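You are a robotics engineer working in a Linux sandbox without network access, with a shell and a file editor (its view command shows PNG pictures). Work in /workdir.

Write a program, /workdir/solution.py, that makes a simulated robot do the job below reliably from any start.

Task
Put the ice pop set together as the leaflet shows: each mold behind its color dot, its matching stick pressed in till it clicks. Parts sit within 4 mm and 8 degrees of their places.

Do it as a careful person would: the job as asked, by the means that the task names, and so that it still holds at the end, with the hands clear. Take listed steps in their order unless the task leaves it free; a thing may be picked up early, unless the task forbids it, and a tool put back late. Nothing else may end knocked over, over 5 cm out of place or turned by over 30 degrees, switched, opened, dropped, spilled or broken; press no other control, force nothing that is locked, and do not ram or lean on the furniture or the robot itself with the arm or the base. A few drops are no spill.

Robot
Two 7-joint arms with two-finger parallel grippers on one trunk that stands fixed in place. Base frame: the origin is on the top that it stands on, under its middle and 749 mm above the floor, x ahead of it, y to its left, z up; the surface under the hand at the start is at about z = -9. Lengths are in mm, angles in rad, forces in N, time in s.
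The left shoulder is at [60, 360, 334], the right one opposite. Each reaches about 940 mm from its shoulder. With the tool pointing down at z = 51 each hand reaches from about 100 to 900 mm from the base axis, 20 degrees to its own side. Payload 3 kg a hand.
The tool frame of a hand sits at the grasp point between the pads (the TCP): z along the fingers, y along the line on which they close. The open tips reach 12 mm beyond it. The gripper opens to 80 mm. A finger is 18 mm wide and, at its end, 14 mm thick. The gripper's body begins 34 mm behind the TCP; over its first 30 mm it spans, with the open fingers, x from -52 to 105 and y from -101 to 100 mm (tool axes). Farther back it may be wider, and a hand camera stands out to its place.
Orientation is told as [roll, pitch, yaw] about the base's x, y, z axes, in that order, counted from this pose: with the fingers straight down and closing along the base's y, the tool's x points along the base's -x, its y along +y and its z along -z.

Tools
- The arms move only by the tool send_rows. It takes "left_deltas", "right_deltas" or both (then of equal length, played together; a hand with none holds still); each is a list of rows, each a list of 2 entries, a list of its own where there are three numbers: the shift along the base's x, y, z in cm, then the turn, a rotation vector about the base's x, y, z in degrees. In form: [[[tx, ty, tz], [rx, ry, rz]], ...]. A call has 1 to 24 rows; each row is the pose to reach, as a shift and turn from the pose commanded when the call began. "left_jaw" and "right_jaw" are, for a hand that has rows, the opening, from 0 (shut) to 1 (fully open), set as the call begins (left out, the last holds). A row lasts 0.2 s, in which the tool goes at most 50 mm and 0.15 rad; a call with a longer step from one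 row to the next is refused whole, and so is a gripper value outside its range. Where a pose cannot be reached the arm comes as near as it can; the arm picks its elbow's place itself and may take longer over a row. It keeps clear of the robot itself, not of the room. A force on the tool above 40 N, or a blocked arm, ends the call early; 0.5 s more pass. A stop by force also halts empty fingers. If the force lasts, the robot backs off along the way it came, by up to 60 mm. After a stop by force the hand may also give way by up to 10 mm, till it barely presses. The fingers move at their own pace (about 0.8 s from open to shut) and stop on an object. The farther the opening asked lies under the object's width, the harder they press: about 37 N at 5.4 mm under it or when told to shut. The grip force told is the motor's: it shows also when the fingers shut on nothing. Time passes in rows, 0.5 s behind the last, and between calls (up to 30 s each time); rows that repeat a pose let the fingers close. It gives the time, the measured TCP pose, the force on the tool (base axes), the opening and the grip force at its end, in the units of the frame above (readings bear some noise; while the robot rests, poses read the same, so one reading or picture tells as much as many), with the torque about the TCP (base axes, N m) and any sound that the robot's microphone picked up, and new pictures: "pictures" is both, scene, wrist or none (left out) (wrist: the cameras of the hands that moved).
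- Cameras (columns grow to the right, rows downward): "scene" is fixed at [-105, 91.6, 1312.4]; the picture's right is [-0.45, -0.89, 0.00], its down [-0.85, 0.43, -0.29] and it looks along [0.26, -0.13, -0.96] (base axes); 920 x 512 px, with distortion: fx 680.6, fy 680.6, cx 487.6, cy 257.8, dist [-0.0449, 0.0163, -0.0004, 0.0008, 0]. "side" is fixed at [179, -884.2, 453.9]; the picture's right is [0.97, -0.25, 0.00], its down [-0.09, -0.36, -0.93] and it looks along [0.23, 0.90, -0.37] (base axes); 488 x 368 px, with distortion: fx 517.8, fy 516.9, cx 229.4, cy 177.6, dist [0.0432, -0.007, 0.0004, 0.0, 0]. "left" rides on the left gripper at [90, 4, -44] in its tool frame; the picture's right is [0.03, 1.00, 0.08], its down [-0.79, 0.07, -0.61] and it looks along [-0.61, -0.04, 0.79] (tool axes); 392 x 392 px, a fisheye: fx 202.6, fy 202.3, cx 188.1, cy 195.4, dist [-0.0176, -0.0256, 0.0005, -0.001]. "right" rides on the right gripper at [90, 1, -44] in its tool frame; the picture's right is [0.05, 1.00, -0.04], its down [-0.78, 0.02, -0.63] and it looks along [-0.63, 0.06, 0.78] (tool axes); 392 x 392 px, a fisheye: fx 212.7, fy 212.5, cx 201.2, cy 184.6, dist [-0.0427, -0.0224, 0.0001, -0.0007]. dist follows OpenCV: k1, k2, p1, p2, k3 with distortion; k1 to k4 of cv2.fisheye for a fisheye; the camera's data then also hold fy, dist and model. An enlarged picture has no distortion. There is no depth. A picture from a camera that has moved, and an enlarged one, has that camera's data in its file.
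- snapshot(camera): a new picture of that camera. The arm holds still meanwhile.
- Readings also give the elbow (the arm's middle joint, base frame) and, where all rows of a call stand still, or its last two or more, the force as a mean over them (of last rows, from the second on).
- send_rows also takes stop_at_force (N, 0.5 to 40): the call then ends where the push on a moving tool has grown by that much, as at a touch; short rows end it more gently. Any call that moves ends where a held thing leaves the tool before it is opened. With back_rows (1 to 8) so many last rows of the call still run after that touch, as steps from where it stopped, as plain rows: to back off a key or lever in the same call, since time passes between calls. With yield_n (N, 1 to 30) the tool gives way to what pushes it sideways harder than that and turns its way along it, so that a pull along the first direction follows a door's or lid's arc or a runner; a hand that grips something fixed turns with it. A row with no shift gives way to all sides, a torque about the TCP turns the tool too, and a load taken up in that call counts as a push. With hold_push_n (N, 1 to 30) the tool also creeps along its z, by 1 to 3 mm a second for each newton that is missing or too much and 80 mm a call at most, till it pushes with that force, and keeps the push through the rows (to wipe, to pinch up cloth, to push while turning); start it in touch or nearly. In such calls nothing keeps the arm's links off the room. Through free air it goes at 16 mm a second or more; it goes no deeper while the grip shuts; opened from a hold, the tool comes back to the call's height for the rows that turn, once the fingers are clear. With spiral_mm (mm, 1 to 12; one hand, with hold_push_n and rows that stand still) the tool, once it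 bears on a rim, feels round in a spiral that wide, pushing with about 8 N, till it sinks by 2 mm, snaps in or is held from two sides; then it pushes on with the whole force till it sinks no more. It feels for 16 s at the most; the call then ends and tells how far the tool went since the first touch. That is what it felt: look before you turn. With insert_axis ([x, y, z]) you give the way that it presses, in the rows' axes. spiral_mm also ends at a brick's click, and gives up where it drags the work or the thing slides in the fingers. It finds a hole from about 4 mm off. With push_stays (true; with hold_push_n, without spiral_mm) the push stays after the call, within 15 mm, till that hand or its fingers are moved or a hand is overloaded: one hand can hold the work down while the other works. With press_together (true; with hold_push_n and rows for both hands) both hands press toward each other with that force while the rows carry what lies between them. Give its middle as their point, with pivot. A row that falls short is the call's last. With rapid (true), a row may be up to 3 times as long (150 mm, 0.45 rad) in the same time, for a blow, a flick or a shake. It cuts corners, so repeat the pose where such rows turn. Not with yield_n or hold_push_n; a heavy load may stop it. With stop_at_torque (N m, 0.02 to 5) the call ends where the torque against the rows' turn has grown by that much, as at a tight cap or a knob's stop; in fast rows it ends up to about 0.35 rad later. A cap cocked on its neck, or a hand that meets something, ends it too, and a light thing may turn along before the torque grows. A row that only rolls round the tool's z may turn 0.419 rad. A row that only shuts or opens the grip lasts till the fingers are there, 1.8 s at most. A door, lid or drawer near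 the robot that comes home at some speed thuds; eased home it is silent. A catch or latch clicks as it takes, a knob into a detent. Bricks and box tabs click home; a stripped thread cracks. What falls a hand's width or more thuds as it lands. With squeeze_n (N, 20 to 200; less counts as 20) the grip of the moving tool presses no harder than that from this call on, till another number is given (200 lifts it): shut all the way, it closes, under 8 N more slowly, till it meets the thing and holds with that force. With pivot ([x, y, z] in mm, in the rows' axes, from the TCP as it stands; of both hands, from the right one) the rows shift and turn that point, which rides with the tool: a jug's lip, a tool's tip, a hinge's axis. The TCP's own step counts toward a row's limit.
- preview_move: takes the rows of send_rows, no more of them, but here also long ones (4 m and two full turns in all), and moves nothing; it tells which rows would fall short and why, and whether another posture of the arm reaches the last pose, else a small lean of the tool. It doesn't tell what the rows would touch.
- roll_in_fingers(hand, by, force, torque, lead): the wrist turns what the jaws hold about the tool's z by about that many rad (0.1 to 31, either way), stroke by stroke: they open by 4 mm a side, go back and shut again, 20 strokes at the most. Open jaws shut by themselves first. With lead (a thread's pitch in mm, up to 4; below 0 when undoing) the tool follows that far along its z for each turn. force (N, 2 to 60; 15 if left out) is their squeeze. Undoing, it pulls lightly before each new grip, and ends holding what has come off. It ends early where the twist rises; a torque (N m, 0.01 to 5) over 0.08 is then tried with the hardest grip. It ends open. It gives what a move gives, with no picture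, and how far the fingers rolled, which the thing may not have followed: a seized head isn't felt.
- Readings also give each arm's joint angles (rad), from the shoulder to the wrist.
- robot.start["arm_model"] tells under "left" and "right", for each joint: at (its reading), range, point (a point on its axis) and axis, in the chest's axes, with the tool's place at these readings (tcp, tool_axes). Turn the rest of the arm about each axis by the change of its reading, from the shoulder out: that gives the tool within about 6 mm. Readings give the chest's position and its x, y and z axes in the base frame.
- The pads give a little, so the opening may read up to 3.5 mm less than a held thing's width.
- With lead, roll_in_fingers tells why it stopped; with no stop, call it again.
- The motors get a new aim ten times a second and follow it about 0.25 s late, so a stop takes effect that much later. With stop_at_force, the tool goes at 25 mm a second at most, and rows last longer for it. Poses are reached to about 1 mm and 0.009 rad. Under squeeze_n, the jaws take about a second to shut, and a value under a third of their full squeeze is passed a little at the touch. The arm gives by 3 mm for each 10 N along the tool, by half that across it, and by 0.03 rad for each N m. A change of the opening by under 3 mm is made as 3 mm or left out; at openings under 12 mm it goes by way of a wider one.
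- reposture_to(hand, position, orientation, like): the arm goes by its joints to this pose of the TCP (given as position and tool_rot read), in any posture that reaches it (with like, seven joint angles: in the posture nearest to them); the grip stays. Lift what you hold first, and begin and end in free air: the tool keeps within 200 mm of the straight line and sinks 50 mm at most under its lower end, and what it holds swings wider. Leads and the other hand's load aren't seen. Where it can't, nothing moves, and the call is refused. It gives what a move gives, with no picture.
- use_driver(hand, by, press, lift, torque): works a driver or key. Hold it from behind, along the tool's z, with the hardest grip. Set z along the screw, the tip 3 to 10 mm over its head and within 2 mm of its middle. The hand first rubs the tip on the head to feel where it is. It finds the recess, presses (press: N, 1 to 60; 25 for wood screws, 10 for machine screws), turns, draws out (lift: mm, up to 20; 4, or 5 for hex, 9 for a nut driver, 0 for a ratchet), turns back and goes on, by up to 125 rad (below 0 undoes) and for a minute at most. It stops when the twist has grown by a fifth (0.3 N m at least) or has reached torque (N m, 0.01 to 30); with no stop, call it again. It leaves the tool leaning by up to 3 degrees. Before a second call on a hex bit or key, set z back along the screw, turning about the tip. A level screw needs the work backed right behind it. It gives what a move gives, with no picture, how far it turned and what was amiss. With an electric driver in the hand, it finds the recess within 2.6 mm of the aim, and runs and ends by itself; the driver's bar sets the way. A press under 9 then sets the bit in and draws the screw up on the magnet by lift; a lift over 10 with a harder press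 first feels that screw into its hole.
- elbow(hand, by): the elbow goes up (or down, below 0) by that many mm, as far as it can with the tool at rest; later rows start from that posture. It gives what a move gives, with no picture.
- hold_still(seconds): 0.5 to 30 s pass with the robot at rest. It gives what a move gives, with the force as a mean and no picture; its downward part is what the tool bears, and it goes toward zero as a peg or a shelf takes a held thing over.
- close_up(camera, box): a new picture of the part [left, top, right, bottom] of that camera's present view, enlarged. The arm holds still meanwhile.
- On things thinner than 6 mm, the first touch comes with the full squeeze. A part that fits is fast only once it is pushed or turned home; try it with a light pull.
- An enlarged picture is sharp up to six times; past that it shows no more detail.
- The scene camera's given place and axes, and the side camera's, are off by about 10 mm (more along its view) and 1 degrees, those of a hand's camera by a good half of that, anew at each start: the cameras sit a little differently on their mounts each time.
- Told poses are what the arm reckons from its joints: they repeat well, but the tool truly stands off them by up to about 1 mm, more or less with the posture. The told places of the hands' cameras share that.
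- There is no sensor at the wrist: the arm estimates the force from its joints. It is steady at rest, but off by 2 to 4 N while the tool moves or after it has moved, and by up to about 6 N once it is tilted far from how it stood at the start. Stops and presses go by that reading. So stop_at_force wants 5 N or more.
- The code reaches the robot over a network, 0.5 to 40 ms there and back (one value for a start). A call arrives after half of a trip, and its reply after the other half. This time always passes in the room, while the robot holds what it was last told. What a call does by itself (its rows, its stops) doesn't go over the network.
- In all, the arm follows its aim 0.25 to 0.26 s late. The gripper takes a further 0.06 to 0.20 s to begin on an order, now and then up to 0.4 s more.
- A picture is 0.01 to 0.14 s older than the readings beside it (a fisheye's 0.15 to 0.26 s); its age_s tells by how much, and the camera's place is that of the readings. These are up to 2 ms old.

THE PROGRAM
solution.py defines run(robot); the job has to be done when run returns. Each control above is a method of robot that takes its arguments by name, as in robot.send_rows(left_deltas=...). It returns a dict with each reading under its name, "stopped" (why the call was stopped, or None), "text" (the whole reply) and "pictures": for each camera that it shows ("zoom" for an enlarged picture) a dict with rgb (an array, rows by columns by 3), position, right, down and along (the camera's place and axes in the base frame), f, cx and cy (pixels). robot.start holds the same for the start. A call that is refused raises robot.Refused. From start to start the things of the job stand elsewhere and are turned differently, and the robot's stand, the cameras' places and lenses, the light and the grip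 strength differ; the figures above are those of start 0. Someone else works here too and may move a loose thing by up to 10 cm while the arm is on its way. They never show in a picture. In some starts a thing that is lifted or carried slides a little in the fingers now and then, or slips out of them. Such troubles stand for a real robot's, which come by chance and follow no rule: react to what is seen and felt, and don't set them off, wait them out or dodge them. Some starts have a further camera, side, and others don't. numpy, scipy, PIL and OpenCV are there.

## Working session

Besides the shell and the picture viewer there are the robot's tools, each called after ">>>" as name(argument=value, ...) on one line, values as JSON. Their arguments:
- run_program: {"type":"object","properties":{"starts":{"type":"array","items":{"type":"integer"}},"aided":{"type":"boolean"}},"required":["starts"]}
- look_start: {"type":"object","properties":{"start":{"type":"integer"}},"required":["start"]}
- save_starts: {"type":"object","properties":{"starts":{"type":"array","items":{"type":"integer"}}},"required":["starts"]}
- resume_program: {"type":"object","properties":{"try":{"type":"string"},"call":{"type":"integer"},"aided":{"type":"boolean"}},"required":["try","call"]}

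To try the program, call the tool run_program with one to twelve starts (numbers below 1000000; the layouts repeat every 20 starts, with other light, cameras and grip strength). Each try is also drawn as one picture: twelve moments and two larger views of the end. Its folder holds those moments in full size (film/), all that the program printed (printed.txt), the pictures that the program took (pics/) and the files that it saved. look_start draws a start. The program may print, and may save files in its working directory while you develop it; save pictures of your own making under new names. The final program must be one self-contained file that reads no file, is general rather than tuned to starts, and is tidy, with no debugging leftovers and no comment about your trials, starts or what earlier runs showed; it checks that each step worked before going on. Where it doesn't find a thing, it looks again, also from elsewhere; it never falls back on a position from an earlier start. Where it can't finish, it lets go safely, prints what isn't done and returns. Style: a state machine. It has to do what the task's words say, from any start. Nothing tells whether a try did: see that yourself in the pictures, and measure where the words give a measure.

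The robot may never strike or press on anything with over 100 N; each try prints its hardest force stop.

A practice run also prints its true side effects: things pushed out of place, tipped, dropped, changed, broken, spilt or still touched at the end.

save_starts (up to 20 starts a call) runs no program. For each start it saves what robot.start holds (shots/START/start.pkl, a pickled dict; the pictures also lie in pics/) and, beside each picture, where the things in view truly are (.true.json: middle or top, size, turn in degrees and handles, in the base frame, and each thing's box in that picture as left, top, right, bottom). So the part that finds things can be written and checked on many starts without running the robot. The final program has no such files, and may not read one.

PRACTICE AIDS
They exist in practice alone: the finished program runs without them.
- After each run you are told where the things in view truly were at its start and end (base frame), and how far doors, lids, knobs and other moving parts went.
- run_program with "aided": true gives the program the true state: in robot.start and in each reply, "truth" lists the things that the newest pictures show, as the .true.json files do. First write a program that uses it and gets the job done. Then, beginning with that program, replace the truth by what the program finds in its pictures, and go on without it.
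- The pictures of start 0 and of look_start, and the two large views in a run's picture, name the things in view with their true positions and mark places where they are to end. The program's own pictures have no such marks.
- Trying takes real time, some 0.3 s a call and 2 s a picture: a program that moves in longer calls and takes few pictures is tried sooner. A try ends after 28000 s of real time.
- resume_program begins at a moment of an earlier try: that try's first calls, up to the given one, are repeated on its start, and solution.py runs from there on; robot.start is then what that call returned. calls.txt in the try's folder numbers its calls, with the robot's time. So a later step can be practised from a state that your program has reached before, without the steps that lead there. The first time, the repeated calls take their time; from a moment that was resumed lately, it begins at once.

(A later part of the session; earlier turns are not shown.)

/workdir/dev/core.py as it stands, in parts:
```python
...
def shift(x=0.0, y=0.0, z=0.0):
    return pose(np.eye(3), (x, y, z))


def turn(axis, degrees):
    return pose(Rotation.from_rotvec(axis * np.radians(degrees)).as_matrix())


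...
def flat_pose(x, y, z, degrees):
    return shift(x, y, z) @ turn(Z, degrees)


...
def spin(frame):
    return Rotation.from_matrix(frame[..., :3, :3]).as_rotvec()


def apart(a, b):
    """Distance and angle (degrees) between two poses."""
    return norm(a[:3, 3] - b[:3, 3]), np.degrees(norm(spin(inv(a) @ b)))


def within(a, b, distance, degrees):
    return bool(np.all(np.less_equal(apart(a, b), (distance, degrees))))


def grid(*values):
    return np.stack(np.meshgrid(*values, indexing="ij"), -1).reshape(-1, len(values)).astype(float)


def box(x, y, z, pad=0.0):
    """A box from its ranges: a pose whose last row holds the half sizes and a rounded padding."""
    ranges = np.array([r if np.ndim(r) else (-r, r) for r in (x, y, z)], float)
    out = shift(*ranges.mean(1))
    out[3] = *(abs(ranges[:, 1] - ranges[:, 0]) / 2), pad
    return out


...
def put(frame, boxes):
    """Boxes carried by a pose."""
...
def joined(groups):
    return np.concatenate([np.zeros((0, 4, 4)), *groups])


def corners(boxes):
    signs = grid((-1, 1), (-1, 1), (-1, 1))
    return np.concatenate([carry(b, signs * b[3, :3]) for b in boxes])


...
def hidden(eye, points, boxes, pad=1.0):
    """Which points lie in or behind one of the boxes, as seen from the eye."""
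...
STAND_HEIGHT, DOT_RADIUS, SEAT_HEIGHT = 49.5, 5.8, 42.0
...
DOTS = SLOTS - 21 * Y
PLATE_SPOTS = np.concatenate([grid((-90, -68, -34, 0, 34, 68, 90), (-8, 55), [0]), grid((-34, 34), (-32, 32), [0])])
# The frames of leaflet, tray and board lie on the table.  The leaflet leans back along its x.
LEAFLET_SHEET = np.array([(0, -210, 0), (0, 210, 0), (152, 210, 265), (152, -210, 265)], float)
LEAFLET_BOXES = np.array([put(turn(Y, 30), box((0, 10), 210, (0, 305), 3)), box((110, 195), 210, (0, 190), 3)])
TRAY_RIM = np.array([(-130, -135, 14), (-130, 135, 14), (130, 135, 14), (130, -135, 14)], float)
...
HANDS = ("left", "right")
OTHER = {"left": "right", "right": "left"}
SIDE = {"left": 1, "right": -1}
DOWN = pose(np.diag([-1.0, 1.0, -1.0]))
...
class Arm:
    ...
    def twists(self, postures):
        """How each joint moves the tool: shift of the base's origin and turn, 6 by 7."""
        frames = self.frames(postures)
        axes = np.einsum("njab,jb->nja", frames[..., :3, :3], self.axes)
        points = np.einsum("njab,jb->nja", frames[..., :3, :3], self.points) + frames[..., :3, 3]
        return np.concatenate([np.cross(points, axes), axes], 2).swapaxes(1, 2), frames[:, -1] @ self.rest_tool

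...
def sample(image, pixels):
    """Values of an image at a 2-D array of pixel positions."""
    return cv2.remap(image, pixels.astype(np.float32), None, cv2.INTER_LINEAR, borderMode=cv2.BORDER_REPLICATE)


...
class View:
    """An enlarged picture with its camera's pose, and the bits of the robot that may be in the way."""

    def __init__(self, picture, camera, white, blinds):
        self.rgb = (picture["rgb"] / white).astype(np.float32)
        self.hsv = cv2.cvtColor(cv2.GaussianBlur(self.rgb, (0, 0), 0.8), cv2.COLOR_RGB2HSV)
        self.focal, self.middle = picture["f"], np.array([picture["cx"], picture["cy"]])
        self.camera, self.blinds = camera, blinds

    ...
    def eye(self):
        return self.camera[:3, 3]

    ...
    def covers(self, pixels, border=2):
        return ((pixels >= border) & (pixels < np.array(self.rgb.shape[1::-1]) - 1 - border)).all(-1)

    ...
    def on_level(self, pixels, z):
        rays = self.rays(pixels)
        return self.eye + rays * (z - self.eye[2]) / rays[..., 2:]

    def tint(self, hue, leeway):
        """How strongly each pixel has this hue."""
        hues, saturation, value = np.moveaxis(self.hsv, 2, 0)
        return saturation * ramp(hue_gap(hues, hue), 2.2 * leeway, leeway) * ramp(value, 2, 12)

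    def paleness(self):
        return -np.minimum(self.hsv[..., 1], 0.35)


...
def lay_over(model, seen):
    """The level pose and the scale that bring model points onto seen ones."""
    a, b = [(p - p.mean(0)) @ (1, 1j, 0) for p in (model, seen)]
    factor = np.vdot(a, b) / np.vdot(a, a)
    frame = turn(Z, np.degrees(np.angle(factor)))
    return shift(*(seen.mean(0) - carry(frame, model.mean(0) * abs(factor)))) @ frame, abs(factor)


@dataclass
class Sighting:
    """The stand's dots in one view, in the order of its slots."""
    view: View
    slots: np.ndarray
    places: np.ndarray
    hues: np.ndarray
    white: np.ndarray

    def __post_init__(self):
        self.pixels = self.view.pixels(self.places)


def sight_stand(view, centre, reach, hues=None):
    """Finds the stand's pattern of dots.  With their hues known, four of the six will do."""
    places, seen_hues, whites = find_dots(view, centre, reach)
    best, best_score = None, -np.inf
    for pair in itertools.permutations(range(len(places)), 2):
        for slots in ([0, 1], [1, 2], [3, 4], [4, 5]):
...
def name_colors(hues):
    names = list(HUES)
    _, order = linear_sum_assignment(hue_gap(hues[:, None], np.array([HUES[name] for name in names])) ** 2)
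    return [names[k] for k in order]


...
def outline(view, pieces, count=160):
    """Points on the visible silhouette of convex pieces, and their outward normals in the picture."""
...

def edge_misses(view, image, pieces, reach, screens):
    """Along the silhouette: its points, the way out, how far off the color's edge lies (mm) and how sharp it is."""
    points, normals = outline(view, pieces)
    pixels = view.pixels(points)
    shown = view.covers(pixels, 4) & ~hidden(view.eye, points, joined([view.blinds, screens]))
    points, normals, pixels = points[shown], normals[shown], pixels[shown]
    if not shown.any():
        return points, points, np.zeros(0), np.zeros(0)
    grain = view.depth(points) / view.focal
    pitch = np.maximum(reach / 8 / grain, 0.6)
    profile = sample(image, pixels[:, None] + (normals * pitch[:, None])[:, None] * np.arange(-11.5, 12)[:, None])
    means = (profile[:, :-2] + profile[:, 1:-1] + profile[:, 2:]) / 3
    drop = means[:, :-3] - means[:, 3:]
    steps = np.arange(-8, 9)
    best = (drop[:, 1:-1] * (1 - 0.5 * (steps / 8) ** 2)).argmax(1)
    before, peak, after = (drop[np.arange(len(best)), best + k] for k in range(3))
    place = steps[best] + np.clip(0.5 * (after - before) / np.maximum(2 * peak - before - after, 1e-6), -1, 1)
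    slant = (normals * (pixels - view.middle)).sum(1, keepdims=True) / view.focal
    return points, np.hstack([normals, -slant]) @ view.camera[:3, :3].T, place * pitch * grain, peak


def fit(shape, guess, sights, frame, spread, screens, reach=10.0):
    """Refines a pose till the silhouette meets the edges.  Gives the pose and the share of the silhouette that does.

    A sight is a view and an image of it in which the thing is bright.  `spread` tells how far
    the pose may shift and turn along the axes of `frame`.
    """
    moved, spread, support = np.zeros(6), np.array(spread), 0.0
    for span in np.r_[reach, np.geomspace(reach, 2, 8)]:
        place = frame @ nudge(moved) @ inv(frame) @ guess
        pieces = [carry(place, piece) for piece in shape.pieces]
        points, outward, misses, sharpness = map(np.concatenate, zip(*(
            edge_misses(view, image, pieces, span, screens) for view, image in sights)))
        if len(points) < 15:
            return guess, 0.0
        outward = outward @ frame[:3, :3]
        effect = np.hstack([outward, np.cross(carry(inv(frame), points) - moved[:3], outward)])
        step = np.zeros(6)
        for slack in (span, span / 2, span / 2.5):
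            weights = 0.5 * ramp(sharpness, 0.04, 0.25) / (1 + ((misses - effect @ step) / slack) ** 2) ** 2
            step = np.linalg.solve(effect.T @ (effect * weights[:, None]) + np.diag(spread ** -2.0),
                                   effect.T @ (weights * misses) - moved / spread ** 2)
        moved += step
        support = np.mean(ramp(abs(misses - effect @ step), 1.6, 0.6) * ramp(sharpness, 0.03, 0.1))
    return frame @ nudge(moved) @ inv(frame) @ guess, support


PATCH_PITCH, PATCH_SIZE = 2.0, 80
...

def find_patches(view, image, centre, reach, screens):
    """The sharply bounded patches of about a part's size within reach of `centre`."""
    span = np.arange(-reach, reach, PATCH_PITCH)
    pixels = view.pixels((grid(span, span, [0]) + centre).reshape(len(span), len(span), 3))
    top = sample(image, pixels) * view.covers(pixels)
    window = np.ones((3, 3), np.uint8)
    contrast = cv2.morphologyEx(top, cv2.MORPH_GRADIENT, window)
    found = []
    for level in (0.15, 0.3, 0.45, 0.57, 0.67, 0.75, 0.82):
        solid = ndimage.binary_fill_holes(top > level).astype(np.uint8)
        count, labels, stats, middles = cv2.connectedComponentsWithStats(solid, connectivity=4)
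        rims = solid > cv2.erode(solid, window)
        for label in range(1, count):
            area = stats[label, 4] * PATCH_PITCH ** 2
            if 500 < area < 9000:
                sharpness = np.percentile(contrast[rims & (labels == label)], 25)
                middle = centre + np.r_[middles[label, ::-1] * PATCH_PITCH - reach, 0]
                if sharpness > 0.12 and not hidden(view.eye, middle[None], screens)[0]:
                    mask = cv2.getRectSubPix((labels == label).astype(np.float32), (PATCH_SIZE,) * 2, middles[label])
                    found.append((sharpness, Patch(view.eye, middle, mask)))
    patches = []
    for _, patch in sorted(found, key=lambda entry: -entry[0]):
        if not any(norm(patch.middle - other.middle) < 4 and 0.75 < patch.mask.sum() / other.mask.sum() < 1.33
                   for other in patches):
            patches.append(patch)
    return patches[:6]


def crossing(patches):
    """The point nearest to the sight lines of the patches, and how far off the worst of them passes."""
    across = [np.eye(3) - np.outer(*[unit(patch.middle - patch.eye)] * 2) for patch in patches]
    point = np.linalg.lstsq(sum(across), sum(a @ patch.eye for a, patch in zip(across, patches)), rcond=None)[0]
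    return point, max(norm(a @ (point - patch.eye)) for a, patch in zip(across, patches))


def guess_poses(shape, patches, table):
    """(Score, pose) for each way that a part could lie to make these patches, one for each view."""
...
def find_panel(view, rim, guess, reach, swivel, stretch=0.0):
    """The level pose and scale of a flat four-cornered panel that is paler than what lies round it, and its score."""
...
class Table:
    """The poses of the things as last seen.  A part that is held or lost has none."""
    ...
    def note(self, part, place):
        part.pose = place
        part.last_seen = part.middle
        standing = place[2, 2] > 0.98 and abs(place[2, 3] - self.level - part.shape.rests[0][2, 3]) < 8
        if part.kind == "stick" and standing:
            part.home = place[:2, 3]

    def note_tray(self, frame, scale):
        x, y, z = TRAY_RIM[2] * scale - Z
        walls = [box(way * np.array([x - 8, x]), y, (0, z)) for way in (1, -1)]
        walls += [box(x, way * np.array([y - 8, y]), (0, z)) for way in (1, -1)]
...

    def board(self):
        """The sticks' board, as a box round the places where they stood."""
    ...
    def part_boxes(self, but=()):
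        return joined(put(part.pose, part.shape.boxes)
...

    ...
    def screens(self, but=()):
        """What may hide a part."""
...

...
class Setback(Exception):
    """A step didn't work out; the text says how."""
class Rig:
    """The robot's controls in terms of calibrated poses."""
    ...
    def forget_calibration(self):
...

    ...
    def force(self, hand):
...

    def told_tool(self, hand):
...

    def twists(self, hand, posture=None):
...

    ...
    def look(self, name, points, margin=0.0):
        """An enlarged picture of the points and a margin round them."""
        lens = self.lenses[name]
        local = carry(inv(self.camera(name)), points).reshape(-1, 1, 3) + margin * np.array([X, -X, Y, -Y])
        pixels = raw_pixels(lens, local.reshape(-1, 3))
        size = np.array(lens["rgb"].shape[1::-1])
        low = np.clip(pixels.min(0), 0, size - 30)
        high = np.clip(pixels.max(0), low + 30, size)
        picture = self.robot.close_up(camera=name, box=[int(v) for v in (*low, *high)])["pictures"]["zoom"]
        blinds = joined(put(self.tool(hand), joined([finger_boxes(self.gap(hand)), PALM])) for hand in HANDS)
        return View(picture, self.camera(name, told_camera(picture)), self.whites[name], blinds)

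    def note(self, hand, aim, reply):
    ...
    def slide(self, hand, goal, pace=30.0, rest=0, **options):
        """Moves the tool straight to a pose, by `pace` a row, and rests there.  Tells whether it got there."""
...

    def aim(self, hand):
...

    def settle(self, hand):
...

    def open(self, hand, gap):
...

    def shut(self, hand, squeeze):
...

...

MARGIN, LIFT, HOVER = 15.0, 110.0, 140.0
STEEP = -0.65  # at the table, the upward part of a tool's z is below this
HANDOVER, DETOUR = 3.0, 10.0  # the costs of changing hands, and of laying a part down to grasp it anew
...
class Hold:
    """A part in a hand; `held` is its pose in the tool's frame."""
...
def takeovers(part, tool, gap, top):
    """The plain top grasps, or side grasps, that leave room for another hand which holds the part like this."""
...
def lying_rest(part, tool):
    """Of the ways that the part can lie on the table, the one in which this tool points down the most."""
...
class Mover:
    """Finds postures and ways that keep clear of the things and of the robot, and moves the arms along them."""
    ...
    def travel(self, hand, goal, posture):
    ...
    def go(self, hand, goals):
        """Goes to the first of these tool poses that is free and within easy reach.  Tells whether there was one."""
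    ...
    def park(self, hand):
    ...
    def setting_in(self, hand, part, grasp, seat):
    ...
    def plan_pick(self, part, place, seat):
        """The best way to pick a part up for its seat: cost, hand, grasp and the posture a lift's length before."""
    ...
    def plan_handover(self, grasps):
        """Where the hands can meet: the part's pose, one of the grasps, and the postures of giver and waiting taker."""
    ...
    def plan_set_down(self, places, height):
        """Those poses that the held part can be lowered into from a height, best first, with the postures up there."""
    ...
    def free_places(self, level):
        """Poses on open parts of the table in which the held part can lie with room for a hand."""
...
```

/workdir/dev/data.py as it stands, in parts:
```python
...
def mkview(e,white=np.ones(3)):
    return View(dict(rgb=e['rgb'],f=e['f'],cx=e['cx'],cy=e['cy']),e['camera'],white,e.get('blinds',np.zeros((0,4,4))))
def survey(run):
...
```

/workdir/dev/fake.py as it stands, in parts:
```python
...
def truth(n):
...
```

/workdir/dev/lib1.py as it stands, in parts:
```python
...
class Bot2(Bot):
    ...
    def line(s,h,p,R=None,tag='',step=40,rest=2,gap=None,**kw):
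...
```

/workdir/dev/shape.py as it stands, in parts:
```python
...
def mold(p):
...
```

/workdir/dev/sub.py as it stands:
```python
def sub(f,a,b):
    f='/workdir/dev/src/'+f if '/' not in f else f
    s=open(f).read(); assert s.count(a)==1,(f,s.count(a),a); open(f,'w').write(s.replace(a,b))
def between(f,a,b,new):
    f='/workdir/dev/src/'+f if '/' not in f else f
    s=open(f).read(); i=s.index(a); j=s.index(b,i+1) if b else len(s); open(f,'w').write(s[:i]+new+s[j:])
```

```bash
cd /workdir && python3 - <<'E'
import sys; sys.path.insert(0,'/workdir/dev')
from sub import *
sub('i_plan.py','15.0, 110.0, 140.0','15.0, 110.0, 125.0')
between('f_parts.py','def edge_misses','    if not shown.any()','''@dataclass
class Sight:
    """A view, an image of it in which one thing is bright, and boxes of what may hide the thing or blend with it."""
    view: View
    image: np.ndarray
    screens: np.ndarray
    alike: np.ndarray


def edge_misses(sight, pieces, reach):
    """Along the silhouette: its points, the way out, how far off the image's edge lies (mm) and how sharp it is."""
    view = sight.view
    points, normals = outline(view, pieces)
    pixels = view.pixels(points)
    shown = (view.covers(pixels, 4) & ~hidden(view.eye, points, joined([view.blinds, sight.screens]))
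             & ~hidden(view.eye, 3 * points - 2 * view.eye, sight.alike))
    points, normals, pixels = points[shown], normals[shown], pixels[shown]
''')
sub('f_parts.py','profile = sample(image,','profile = sample(sight.image,')
sub('f_parts.py','def fit(shape, guess, sights, frame, spread, screens, reach=10.0):','def fit(shape, guess, sights, frame, spread, reach=10.0):')
sub('f_parts.py','''    A sight is a view and an image of it in which the thing is bright.  `spread` tells how far
    the pose may shift and turn along the axes of `frame`.''','''    `spread` tells how far the pose may shift and turn along the axes of `frame`.''')
sub('f_parts.py','''        points, outward, misses, sharpness = map(np.concatenate, zip(*(
            edge_misses(view, image, pieces, span, screens) for view, image in sights)))''','''        points, outward, misses, sharpness = map(np.concatenate, zip(*(edge_misses(s, pieces, span) for s in sights)))''')
sub('f_parts.py','''def find_patches(view, image, centre, reach, screens):
    """The sharply bounded patches of about a part's size within reach of `centre`."""
''','''def find_patches(sight, centre, reach, decoys):
    """The sharply bounded patches of about a part's size within reach of `centre`, but for those on the decoys."""
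    view = sight.view
''')
sub('f_parts.py','top = sample(image, pixels) * view.covers(pixels)','''top = sample(sight.image, pixels) * view.covers(pixels)
    for decoy in decoys:
        cells = (view.on_level(view.pixels(corners([decoy])), centre[2]) - centre + reach)[:, 1::-1] / PATCH_PITCH
        if (corners([decoy])[:, 2] < view.eye[2] - 20).all() and view.depth(corners([decoy])).min() > 1:
            cv2.fillConvexPoly(top, cv2.convexHull(cells.astype(np.int32)), 0.0)''')
between('f_parts.py','    for decoy in decoys','    window = np.ones','''    for points in (corners([decoy]) for decoy in decoys):
        rays = points - view.eye
        flat = view.eye + rays * (centre - view.eye)[2] / np.minimum(rays[:, 2:], -20)
        cv2.fillConvexPoly(top, cv2.convexHull(np.int32((flat - centre + reach)[:, 1::-1] / PATCH_PITCH)), 0.0)
''')
sub('f_parts.py','if sharpness > 0.12 and not hidden(view.eye, middle[None], screens)[0]:','if sharpness > 0.12:')
sub('d_view.py','def __init__(self, picture, camera, white, blinds):\n','def __init__(self, name, picture, camera, white, blinds):\n')
sub('d_view.py','self.camera, self.blinds = camera, blinds','self.name, self.camera, self.blinds = name, camera, blinds')
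sub('h_rig.py','return View(picture,','return View(name, picture,')
sub('/workdir/dev/data.py','return View(dict','return View(e["name"],dict')
E
cat > dev/src/j_eyes.py <<'E'
# ---------------------------------------------------------------- looking for things

RESTING = (15, 15, 2.5, 0.03, 0.03, 0.4)
LOOSE = (15, 15, 15, 0.4, 0.4, 0.4)
PINCHED = (6, 0.7, 6, 0.06, 0.25, 0.03)


def nearest_way_round(place, like):
    return place if like is None or place[:3, 0] @ like[:3, 0] > 0 else place @ turn(Z, 180)


def viewpoint(rig, hand, spot, yaw, roll, pitch, distance=250, squint=35):
    """A tool pose from which the hand's camera sees the spot, `squint` degrees off the fingers' line."""
    axes = turn(X, -SIDE[hand] * roll) @ turn(Y, pitch) @ turn(Z, SIDE[hand] * yaw) @ DOWN
    return shift(*(spot - carry(axes, rig.brackets[hand][:3, 3] + carry(turn(Y, -squint), distance * Z)))) @ axes


class Eyes:
    """Turns views into poses of the things on the table and in the hands."""

    def __init__(self, rig, table, hues):
        self.rig, self.table, self.hues = rig, table, hues

    def sight(self, view, part):
        twin = self.table.twin(part)
        leeway = 7 if part.color in ("red", "orange", "yellow") else 15
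        return Sight(view, view.tint(self.hues[view.name][part.slot], leeway), self.table.screens([part, twin]),
                     joined([]) if twin.pose is None else put(twin.pose, twin.shape.boxes))

    def refit(self, part, guess, views, spread=RESTING, reach=8.0):
        sights = [self.sight(view, part) for view in views]
        return fit(part.shape, guess, sights, shift(*carry(guess, part.shape.middle)), spread, reach)

    def search(self, part, views, centre, reach):
        """The pose of a part within reach of a spot, or None.  With one view it has to rest in a plain way."""
        sights = [self.sight(view, part) for view in views]
        centre = np.r_[centre[:2], self.table.level + 15]
        decoys = joined([self.table.leaflet, sights[0].alike])
        sets = itertools.product(*(find_patches(sight, centre, reach, decoys) for sight in sights))
        guesses = [guess for patches in sets if len(patches) == 1 or crossing(patches)[1] < 12
                   for guess in guess_poses(part.shape, patches, self.table.level)]
        best_score, best = 1.2, None
        for overlap, guess in sorted(guesses, key=lambda guess: -guess[0])[:6 * len(views)]:
            place, support = fit(part.shape, guess, sights, shift(*carry(guess, part.shape.middle)),
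                                 *((RESTING, 6) if len(views) == 1 else (LOOSE, 10)))
            if overlap + support > best_score:
                best_score, best = overlap + support, nearest_way_round(place, part.pose)
        return best

    def measure_hold(self, hold, cameras):
        """Sees how the part sits in the fingers.  Tells whether it is there."""
        tool = self.rig.tool(hold.hand)
        middle = carry(tool @ hold.held, hold.part.shape.middle)
        sights = [self.sight(self.rig.look(name, [middle], 62), hold.part) for name in cameras]
        best = None, 0.0
        for slid, swung in itertools.product((0, 10), (0, 15, -15, 30, -30)):
            guess = tool @ turn(Y, swung) @ shift(z=slid) @ hold.held
            best = max(best, fit(hold.part.shape, guess, sights, tool, PINCHED, 6), key=lambda found: found[1])
            if best[1] > 0.8:
                break
        if best[1] > 0.5:
            hold.held = inv(tool) @ best[0]
        return best[1] > 0.5

    def refit_stand(self, view):
        """Corrects the stand's pose by its outline.  Tells whether the outline was where it is now thought to be."""
        table = self.table
        sight = Sight(view, view.paleness(), joined([table.part_boxes(), table.board()]), joined([]))
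        place, support = fit(table.stand_shape, table.stand, [sight], table.stand, (8, 8, 0.1, 1e-3, 1e-3, 0.1))
        if support > 0.55:
            table.stand = flat_pose(*place[:2, 3], table.stand[2, 3], np.degrees(spin(place)[2]))
        return support > 0.55

    def find_stand(self, view):
        """Finds the stand after it may have been moved: by its dots, or else as a pale panel near where it was."""
        table = self.table
        seen = sight_stand(view, table.stand[:3, 3], 250, self.hues[view.name])
        if seen:
            table.stand = lay_over(DOTS[seen.slots], seen.places)[0]
            return True
        score, place, _ = find_panel(view, STAND_RIM * table.scale, table.stand, 130, 80)
        if score > 0.5:
            table.stand = place
        return score > 0.5


E
sed -i 's/^PLATE_SPOTS = /STAND_RIM = np.array([(-108, -64.4, 0), (-108, 64.4, 0), (108, 64.4, 0), (108, -64.4, 0)])\nPLATE_SPOTS = /' dev/src/b_shapes.py
cat > dev/src/k_job.py <<'E'
# ---------------------------------------------------------------- the state machine

TOUCH = 8.0
SQUEEZE = {"mold": 25, "stick": 200}
MOST_SETBACKS = 8
# (yaw, roll, pitch, distance, squint) of the hand's views of a spot
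VIEWPOINTS = ((50, 0, 0, 250, 40), (0, 0, 30, 250, 35), (0, 35, 0, 250, 30), (-75, 0, 0, 250, 40),
              (-90, 35, 0, 250, 18), (0, 0, 0, 300, 20), (100, 0, 0, 300, 20), (-40, 20, 15, 300, 30))


class State(Enum):
    CALIBRATE = auto()
    SURVEY = auto()
    CHOOSE = auto()
    SEARCH = auto()
    APPROACH = auto()
    PICK = auto()
    ROUTE = auto()
    HAND_OVER = auto()
    LAY_DOWN = auto()
    CARRY = auto()
    SET_IN = auto()
    PRESS = auto()
    CHECK = auto()
    INSPECT = auto()
    RECOVER = auto()
    FINISH = auto()
    DONE = auto()


class Job:
    """Each state is the method of its name, which returns the next state or raises a Setback."""

    def __init__(self, robot):
        self.rig = Rig(robot)
        self.mover = Mover(self.rig, lambda but: np.array([box(1500, 1500, (-100, 130))]))
        self.table = self.eyes = self.part = self.meeting = None
        self.setbacks = 0

    def run(self):
        state = State.CALIBRATE
        while state is not State.DONE:
            try:
                state = getattr(self, state.name.lower())()
            except (Setback, self.rig.robot.Refused) as trouble:
                print(f"{self.part or 'the set'}, {state.name.lower()}: {trouble}")
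                (self.part or self).setbacks += 1
                self.setbacks += state in (State.RECOVER, State.FINISH)
                state = State.RECOVER if self.setbacks < MOST_SETBACKS else State.DONE
        self.report()

    # ------------------------------------------------------------ steps that several states use

    def views_of(self, hand, spot, margin, viewpoints=VIEWPOINTS):
        """Yields views of a spot from those viewpoints that the hand can get to."""
        for numbers in viewpoints:
            if self.mover.go(hand, [viewpoint(self.rig, hand, spot, *numbers)]):
                self.rig.settle(hand)
                yield self.rig.look(hand, [spot], margin)

    def find_leaflet(self, level):
        view = self.rig.look("scene", np.r_[grid((300, 750), (-450, 450), [0]), grid([750], (-300, 300), [265])])
        return put(find_panel(view, LEAFLET_SHEET, shift(480, 0, level), 240, 40)[1], LEAFLET_BOXES)

    def holds(self, hand, grasp):
        return max(grasp.width - 7, 1.0) < self.rig.gap(hand) < grasp.width + 4

    def check_hold(self):
        if not self.holds(self.mover.hold.hand, self.mover.hold.grasp):
            raise Setback("it left the fingers")

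    def measure_hold(self, *cameras):
        self.check_hold()
        if not self.eyes.measure_hold(self.mover.hold, cameras):
            raise Setback("it doesn't sit in the fingers as it should")

    def let_go(self):
        """Opens the hand that holds the part and draws it clear."""
        hold, self.mover.hold = self.mover.hold, None
        self.table.note(hold.part, self.rig.tool(hold.hand) @ hold.held)
        self.rig.open(hold.hand, hold.grasp.width + 10)
        self.rig.slide(hold.hand, self.rig.aim(hold.hand) @ shift(z=-20), pace=10)
        self.rig.slide(hold.hand, shift(z=LIFT - 20) @ self.rig.aim(hold.hand), rest=2)

    def seats(self):
        return [self.table.seat(self.part) @ turn(Z, way) for way in (0, 180)]

    # ------------------------------------------------------------ the states

    def calibrate(self):
        """Finds the stand, and from its dots how the cameras truly sit."""
        rig, mover = self.rig, self.mover
        rig.forget_calibration()
        for hand in HANDS:
            rig.slide(hand, shift(z=max(350 - rig.tool(hand)[2, 3], 0)) @ rig.tool(hand))
        for hand in HANDS:
            mover.park(hand)
        leaflet = self.find_leaflet(0)
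        leaflet[:, 3, 3] += 25
        mover.obstacles = lambda but: joined([leaflet, [box(1500, 1500, (-100, 115))]])
        centre = np.array([320.0, 0, STAND_HEIGHT])
        first = sight_stand(rig.look("scene", grid((90, 560), (-250, 250), [30])), centre, 300)
        if first is None:
            raise Setback("the stand is not to be seen")
        stand, scale = lay_over(DOTS, first.places)
        shots = [("scene", None, first)]
        for hand in HANDS:
            sightings = (sight_stand(view, stand[:3, 3], 150, first.hues) for view in self.views_of(hand, stand[:3, 3], 110))
            own = [(hand, rig.twists(hand), seen) for seen in itertools.islice(filter(None, sightings), 4)]
            mover.park(hand)
            if len(own) < 3:
                raise Setback(f"the {hand} hand's camera saw too little of the stand")
            shots += own
        stand, scale, rig.mounts, rig.offsets, miss = calibrate(shots, stand, scale)
        if miss > 0.25:
            raise Setback("the views of the stand disagree")
        hues = {}
        for name in rig.whites:
            own = [seen for camera, _, seen in shots if camera == name]
            rig.whites[name] = rig.whites[name] * np.median([seen.white for seen in own], axis=0)
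            hues[name] = first.hues.copy()
            for seen in own:
                hues[name][seen.slots] = seen.hues
        self.table = Table(stand, scale, name_colors(first.hues))
        self.eyes = Eyes(rig, self.table, hues)
        mover.obstacles = self.table.obstacles
        return State.SURVEY

    def survey(self):
        """Looks over the whole table with the arms out of the way."""
        table, eyes = self.table, self.eyes
        for hand in HANDS:
            self.mover.park(hand)
        table.leaflet = self.find_leaflet(table.level)
        if not eyes.find_stand(self.rig.look("scene", [table.stand[:3, 3]], 230)):
            raise Setback("the stand is not to be seen")
        centres = [np.array([340.0, y, 0]) for y in (260, -260)]
        views = [self.rig.look("scene", centre + grid((-270, 270), (-310, 310), [30])) for centre in centres]
        held = self.mover.hold and self.mover.hold.part
        for part in sorted(table.parts, key=lambda part: part.pose is None):
            if part.placed or part is held:
                continue
            for view, centre in zip(views, centres):
                place = eyes.search(part, [view], centre, 400)
                if place is not None:
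                    table.note(part, place)
                    break
        molds = [part.middle for part in table.parts if part.kind == "mold" and part.pose is not None and not part.placed]
        if molds:
            score, frame, scale = find_panel(views[0], TRAY_RIM, shift(*np.median(molds, 0)[:2], table.level), 110, 45, 0.2)
            if score > 0.5:
                table.note_tray(frame, scale)
        return State.ROUTE if held else State.CHOOSE

    def choose(self):
        """Takes up the next part in the leaflet's order, once it is known where all parts are."""
        self.part = None
        waiting = [part for part in self.table.parts if not part.placed and part.setbacks < MOST_SETBACKS]
        for self.part in waiting:
            if self.part.pose is None:
                return State.SEARCH
        ready = [part for part in waiting if part.kind == "mold" or self.table.twin(part).placed]
        self.part = min(ready, key=lambda part: (part.step, part.setbacks), default=None)
        return State.APPROACH if self.part else State.INSPECT

    def search(self):
        """Looks for a lost part with a hand's camera, from two sides at each spot, the likeliest spots first."""
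        part, table = self.part, self.table
        kin = [other.last_seen for other in table.parts if other.kind == part.kind and other.last_seen is not None]
        hint = part.last_seen if part.last_seen is not None else np.median(kin or [table.stand[:3, 3]], axis=0)
        spots = grid((230, 450), (-400, -200, 0, 200, 400), [0])
        for spot in (hint, *spots[np.argsort(norm(spots - hint, axis=1))]):
            spot = np.r_[spot[:2], table.level + 50]
            for hand in sorted(HANDS, key=lambda hand: abs(norm(spot - self.rig.arms[hand].points[0]) - 600)):
                self.mover.park(OTHER[hand])
                views = list(itertools.islice(self.views_of(hand, spot, 170), 3))
                for pair in itertools.combinations(views, 2):
                    place = self.eyes.search(part, pair, spot, 260)
                    if place is not None:
                        table.note(part, place)
                        return State.CHOOSE
                if len(views) == 3:
                    break
        part.setbacks += MOST_SETBACKS // 2
        raise Setback("it is nowhere to be seen")

    def reach_for(self):
        _, hand, grasp, posture = self.mover.plan_pick(self.part, self.part.pose, self.table.seat(self.part))
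        if hand is None:
            raise Setback("no hand can get at it")
        self.mover.park(OTHER[hand])
        self.rig.open(hand, grasp.opening)
        self.mover.travel(hand, self.part.pose @ grasp.tool @ shift(z=-LIFT), posture)
        return hand, grasp

    def approach(self):
        """Brings a hand over the part and takes a close look at it and its neighbours."""
        part, table = self.part, self.table
        hand, _ = self.reach_for()
        self.rig.settle(hand)
        view = self.rig.look(hand, [part.middle], 110)
        for other in table.parts:
            if other is not part and other.pose is not None and not other.placed and norm(other.middle - part.middle) < 130:
                place, support = self.eyes.refit(other, other.pose, [view])
                if support > 0.65:
                    table.note(other, place)
        place, support = self.eyes.refit(part, part.pose, [view])
        if support < 0.75:
            found = self.eyes.search(part, [view], part.middle, 200)
            if found is not None and self.eyes.refit(part, found, [view])[1] > max(support, 0.55):
                place = found
            elif support < 0.55:
                part.pose = None
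                raise Setback("it isn't where it was")
        moved = not within(place, part.pose, 15, 20)
        table.note(part, place)
        if moved:
            raise Setback("it lies otherwise than it was seen")
        return State.PICK

    def pick(self):
        part, rig = self.part, self.rig
        hand, grasp = self.reach_for()
        rig.slide(hand, part.pose @ grasp.tool @ shift(z=-50), rest=2)
        place, support = self.eyes.refit(part, part.pose, [rig.look(hand, [part.middle], 65)], reach=5)
        if support < 0.5 or not within(place, part.pose, 5, 6):
            raise Setback("it moved while the hand was on its way")
        self.table.note(part, place)
        tool = place @ grasp.tool
        rig.slide(hand, tool @ shift(z=-38))
        rig.slide(hand, tool, pace=8, stop_at_force=TOUCH)
        if not within(tool, rig.tool(hand), 3.5, 4):
            raise Setback("the fingers met something on their way")
        rig.shut(hand, SQUEEZE[part.kind])
        if not self.holds(hand, grasp):
            rig.open(hand, grasp.opening)
            raise Setback("the fingers didn't get hold of it")
        self.mover.hold, part.pose = Hold(hand, part, grasp, inv(grasp.tool)), None
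        offset = inv(self.table.seat(part, place)) @ place
        if part.kind == "stick" and norm(offset[:2, 3]) < 2.5 and offset[2, 3] < 40 and offset[0, 0] > 0.99:
            return State.PRESS
        rig.slide(hand, shift(z=25) @ tool, pace=10)
        rig.slide(hand, shift(z=LIFT) @ tool, pace=20)
        return State.ROUTE

    def route(self):
        """Decides how the held part gets on: to its seat, into the other hand, or down on the table for a new grasp."""
        mover, hold, part = self.mover, self.mover.hold, self.part
        self.check_hold()
        if hold.grasp.top and mover.plan_set_down(self.seats(), HOVER):
            return State.CARRY
        giving, gap = inv(hold.held), self.rig.gap(hold.hand)
        takers = [grasp for grasp in takeovers(part, giving, gap, top=True)
                  if mover.setting_in(OTHER[hold.hand], part, grasp, self.table.seat(part)) < DETOUR]
        if not takers and (lying_rest(part, giving) @ giving)[2, 2] > STEEP:
            takers = takeovers(part, giving, gap, top=False)
        self.meeting = takers and mover.plan_handover(takers)
        return State.HAND_OVER if self.meeting else State.LAY_DOWN

    def hand_over(self):
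        rig, mover, hold = self.rig, self.mover, self.mover.hold
        place, grasp, giver_posture, taker_posture = self.meeting
        giver, taker = hold.hand, OTHER[hold.hand]
        mover.park(taker)
        mover.travel(giver, place @ inv(hold.held), giver_posture)
        self.check_hold()
        rig.open(taker, grasp.opening)
        mover.travel(taker, place @ grasp.tool @ shift(z=-70), taker_posture)
        rig.settle(taker)
        self.measure_hold(taker, giver)
        tool = rig.tool(giver) @ hold.held @ grasp.tool
        if not within(tool, place @ grasp.tool, 25, 20):
            raise Setback("it has shifted in the fingers")
        rig.slide(taker, tool @ shift(z=-40))
        if not rig.slide(taker, tool, pace=8, stop_at_force=TOUCH):
            raise Setback("the other hand didn't get to it")
        rig.shut(taker, SQUEEZE[self.part.kind])
        if not self.holds(taker, grasp):
            rig.open(taker, grasp.opening)
            raise Setback("the other hand didn't get hold of it")
        mover.hold = Hold(taker, self.part, grasp, inv(grasp.tool))
        rig.open(giver, hold.grasp.width + 16)
        rig.slide(giver, rig.aim(giver) @ shift(z=-80), pace=20, rest=2)
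        self.measure_hold(taker, giver)
        return State.ROUTE

    def lay_down(self):
        mover, hold, part = self.mover, self.mover.hold, self.part
        options = mover.plan_set_down(mover.free_places(self.table.level), LIFT)
        if not options:
            raise Setback("there is no place to lay it down")
        good = (option for option in options if mover.plan_pick(part, option[0], self.table.seat(part))[0] < DETOUR)
        place, posture = next(good, options[0])
        mover.park(OTHER[hold.hand])
        mover.travel(hold.hand, shift(z=LIFT) @ place @ inv(hold.held), posture)
        self.rig.settle(hold.hand)
        self.eyes.measure_hold(hold, [hold.hand])
        self.rig.slide(hold.hand, shift(z=30) @ place @ inv(hold.held), pace=20)
        self.rig.slide(hold.hand, shift(z=-2) @ place @ inv(hold.held), pace=4, stop_at_force=6)
        self.check_hold()
        self.let_go()
        part.setbacks += 1
        return State.CHOOSE

    def carry(self):
        """Takes the part over its seat and sees where the stand is now."""
        hold, stand = self.mover.hold, self.table.stand
        seat, posture = self.mover.plan_set_down(self.seats(), HOVER)[0]
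        self.mover.park(OTHER[hold.hand])
        self.mover.travel(hold.hand, shift(z=HOVER) @ seat @ inv(hold.held), posture)
        self.rig.settle(hold.hand)
        self.check_hold()
        view = self.rig.look(hold.hand, [stand[:3, 3]], 125)
        view.blinds = joined([view.blinds, put(self.rig.tool(hold.hand), hold.boxes)])
        if not self.eyes.refit_stand(view):
            raise Setback("the stand isn't where it was")
        return State.SET_IN if within(stand, self.table.stand, 5, 4) else State.ROUTE

    def seated_tool(self):
        hold = self.mover.hold
        return self.table.seat(self.part, self.rig.tool(hold.hand) @ hold.held) @ inv(hold.held)

    def set_in(self):
        """Lowers a mold into its slot, or a stick's blade into its mold."""
        rig, hand = self.rig, self.mover.hold.hand
        look, entry, depth = (65, 55, -1) if self.part.kind == "mold" else (95, 70, 42)
        rig.slide(hand, shift(z=look) @ self.seated_tool(), pace=10, rest=2, stop_at_force=TOUCH)
        self.measure_hold(hand)
        rig.slide(hand, shift(z=entry) @ self.seated_tool(), pace=10)
        goal = shift(z=depth) @ self.seated_tool()
        rig.slide(hand, goal, pace=5, stop_at_force=TOUCH)
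        self.check_hold()
        if not within(goal, rig.tool(hand), 6, 5):
            raise Setback("it met something on its way in")
        if self.part.kind == "stick":
            return State.PRESS
        self.let_go()
        return State.CHECK

    def press(self):
        """Presses the stick home, a little farther each time, till it has clicked and bears on the rim."""
        rig, hand = self.rig, self.mover.hold.hand
        home, clicks = self.seated_tool(), rig.clicks
        for height in (10, 5, *range(2, -16, -2)):
            if rig.tool(hand)[2, 3] > home[2, 3] + height:
                rig.slide(hand, shift(z=height) @ home, pace=5, rest=2, stop_at_force=35)
            if rig.force(hand)[2] > (15 if rig.clicks > clicks and height < -1 else 32) or rig.reading["stopped"]:
                break
        self.part.clicked |= rig.clicks > clicks
        rig.slide(hand, shift(z=0.5) @ rig.tool(hand), pace=5)
        self.let_go()
        return State.CHECK

    def sits(self, part, view):
        """Whether the part is seen in its seat."""
        seat = self.table.seat(part, part.pose)
        place, support = self.eyes.refit(part, part.pose, [view], (2, 2, 6, 0.05, 0.05, 0.1), 6)
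        part.pose = place if support > 0.5 else None
        return support > 0.5 and within(place, seat, 3.5, 6)

    def check(self):
        """Looks whether the part sits as it should."""
        part = self.part
        hand = min(HANDS, key=lambda hand: norm(self.rig.tool(hand)[:3, 3] - part.middle))
        view = self.rig.look(hand, [self.table.stand[:3, 3], part.middle], 100)
        self.eyes.refit_stand(view)
        if not self.sits(part, view):
            raise Setback("it doesn't sit in its place")
        if part.kind == "stick" and not part.clicked:
            raise Setback("it didn't click")
        part.placed = True
        return State.CHOOSE

    def inspect(self):
        return State.FINISH

    def recover(self):
        """Draws both hands clear, and has the table looked at anew."""
        rig, hold = self.rig, self.mover.hold
        for hand in HANDS:
            rig.settle(hand)
        if hold and not self.holds(hold.hand, hold.grasp):
            hold.part.last_seen = carry(rig.tool(hold.hand) @ hold.held, hold.part.shape.middle)
            hold = self.mover.hold = None
        for hand in sorted(HANDS, key=lambda hand: bool(hold and hold.hand == hand)):
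            if apart(*map(rig.tool, HANDS))[0] < 90:
                rig.slide(hand, rig.tool(hand) @ shift(z=-70), pace=15)
            rise = (self.table.level if self.table else 0) + (210 if hold else 160) - rig.tool(hand)[2, 3]
            if rise > 0:
                rig.slide(hand, shift(z=rise) @ rig.tool(hand), pace=15)
        return State.SURVEY if self.table else State.CALIBRATE

    def finish(self):
        for hand in HANDS:
            self.mover.park(hand)
        return State.DONE

    def report(self):
        undone = [str(part) for part in self.table.parts if not part.placed] if self.table else ["the whole set"]
        print(f"Not done: {', '.join(undone)}." if undone else "All molds are in the stand and all sticks have clicked.")


def run(robot):
    Job(robot).run()
E
cat > dev/w_log.py <<'E'


# ======================= DEV WRAPPER =======================
import builtins, pickle, time, os
np.set_printoptions(precision=1,suppress=True,linewidth=170)
_LOG=open('log.txt','w'); _G={'n':0,'truth':{},'job':None}
os.makedirs('v',exist_ok=True)
def log(*a):
    _LOG.write('%6.1f '%(_G['job'].rig.reading['t'] if _G['job'] else 0)+' '.join(map(str,a))+'\n'); _LOG.flush()
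def print(*a):
    log('PRINT',*a); builtins.print(round(_G['job'].rig.reading['t']),*a)
def _wrap(cls,name,after=None,before=None):
    f=getattr(cls,name)
    def g(self,*a,**k):
        if before: before(self,*a,**k)
        r=f(self,*a,**k)
        if after: after(self,r,*a,**k)
        return r
    setattr(cls,name,g)
for _s in State:
    if _s is not State.DONE: _wrap(Job,_s.name.lower(),before=lambda self,n=_s.name:log('==',n,self.part,'call',_G['calls']))
class _Robot:
    def __init__(s,r): s.r=r; s.start=r.start; s.Refused=r.Refused; _G['calls']=0
    def __getattr__(s,n):
        def f(**k):
            _G['calls']+=1
            try: o=getattr(s.r,n)(**k)
            except s.r.Refused as e: log('REFUSED',n,e); raise
            _G['last']=n
            if n in('close_up','snapshot'): _G['truth']={t['name']:t for t in o.get('truth') or []}
            return o
        return f
def _note(self,r,hand,aim,o):
    extra=[l for l in o['text'].split('\n') if not l.startswith(('t:','left_','right_','chest','left joints','right joints'))]
    if not r or extra or _G['last']!='reposture_to' and (norm(self.force(hand))>6 or o[hand+'_grasp_force']>5):
        log('   ',_G['last'][:4],hand,self.told_tool(hand)[:3,3],'off',(self.told_tool(hand)-aim)[:3,3],'gap',self.gap(hand),'F',self.force(hand),'' if r else 'NOT REACHED',o['stopped'] or '',extra or '')
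_wrap(Rig,'note',_note)
def _swing(self,r,hand,goal,q):
    if abs(self.posture(hand)-q).max()>0.3: log('    posture off',hand,q,self.posture(hand))
_wrap(Rig,'swing',_swing)
def _look(self,v,name,*a,**k):
    _G['n']+=1; v.n=_G['n']; v.truth=_G['truth']; j=_G['job']; tb=j.table; h=j.mover.hold
    pickle.dump(dict(name=name,png=cv2.imencode('.png',(v.rgb*self.whites[name]).round().astype('u1'))[1],f=v.focal,cx=v.middle[0],cy=v.middle[1],camera=v.camera,white=self.whites[name],blinds=v.blinds,truth=v.truth,
        tools={x:self.tool(x) for x in HANDS},hold=h and (h.hand,str(h.part),h.held),part=str(j.part),
        table=tb and dict(stand=tb.stand,scale=tb.scale,leaflet=tb.leaflet,tray=tb.tray,hues=j.eyes.hues,parts=[(p.color,p.pose,p.home,p.placed) for p in tb.parts])),open('v/%03d.pkl'%v.n,'wb'))
_wrap(Rig,'look',_look)
def _err(part,place,view):
    t=view.truth.get(f'{part.color} ice pop {part.kind}')
    return '' if not t or place is None else 'ERR %s tilt %.0f/%d'%(carry(place,part.shape.middle)-t['centre'],np.degrees(np.arccos(np.clip(place[2,2],-1,1))),t['tilt'])
_fit=fit
def fit(shape,guess,sights,*a,**k):
    r=_fit(shape,guess,sights,*a,**k); _G.setdefault('sup',[]).append(round(float(r[1]),2)); _G['views']=[s.view for s in sights]; return r
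def _sup(): return _G.pop('sup',[])
_wrap(Eyes,'refit',lambda s,r,part,guess,views,*a,**k:log('  refit',part,[v.n for v in views],_sup(),np.array(apart(guess,r[0])),_err(part,r[0],views[0])))
_wrap(Eyes,'search',lambda s,r,part,views,*a,**k:log('  search',part,[v.n for v in views],max(_sup(),default=0),None if r is None else carry(r,part.shape.middle),_err(part,r,views[0])))
def _mh(s,r,hold,cams):
    d=hold.held@hold.grasp.tool; log('  hold',hold.hand,[v.n for v in _G['views']],_sup(),d[:3,3],np.degrees(spin(d)),_err(hold.part,s.rig.tool(hold.hand)@hold.held,_G['views'][0]))
_wrap(Eyes,'measure_hold',_mh)
def _st(s,r,view):
    t=view.truth.get('ice pop stand'); S=s.table.stand
    log('  stand',view.n,r,_sup(),S[:3,3],round(np.degrees(spin(S)[2]),1),t and ('TRUE',t['centre'][:2],t['yaw']) or '')
_wrap(Eyes,'refit_stand',_st); _wrap(Eyes,'find_stand',_st)
_wrap(Mover,'plan_pick',lambda s,r,part,place,seat:log('  plan',part,'cost %.1f'%r[0],r[1],r[2] and ('z %.0f w %.0f open %.0f tilt %.0f'%(r[2].tool[2,3],r[2].width,r[2].opening,np.degrees(np.arccos(min(1,-(place@r[2].tool)[2,2]))))),r[3]))
_cal=calibrate
def calibrate(*a):
    r=_cal(*a); log('  calibrated',[n[0]+str(len(s.slots)) for n,_,s in a[0]],r[0][:3,3],round(r[1],3),'rms %.3f'%r[4]); return r
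def run(robot):
    t=time.process_time(); _G['job']=Job(_Robot(robot)); _G['job'].run(); log('cpu',round(time.process_time()-t),'pictures',_G['n'],'calls',_G['calls'])
E
dev/build.sh dev/w_log.py; wc -l dev/core.py
```

```text
1642 dev/core.py
```

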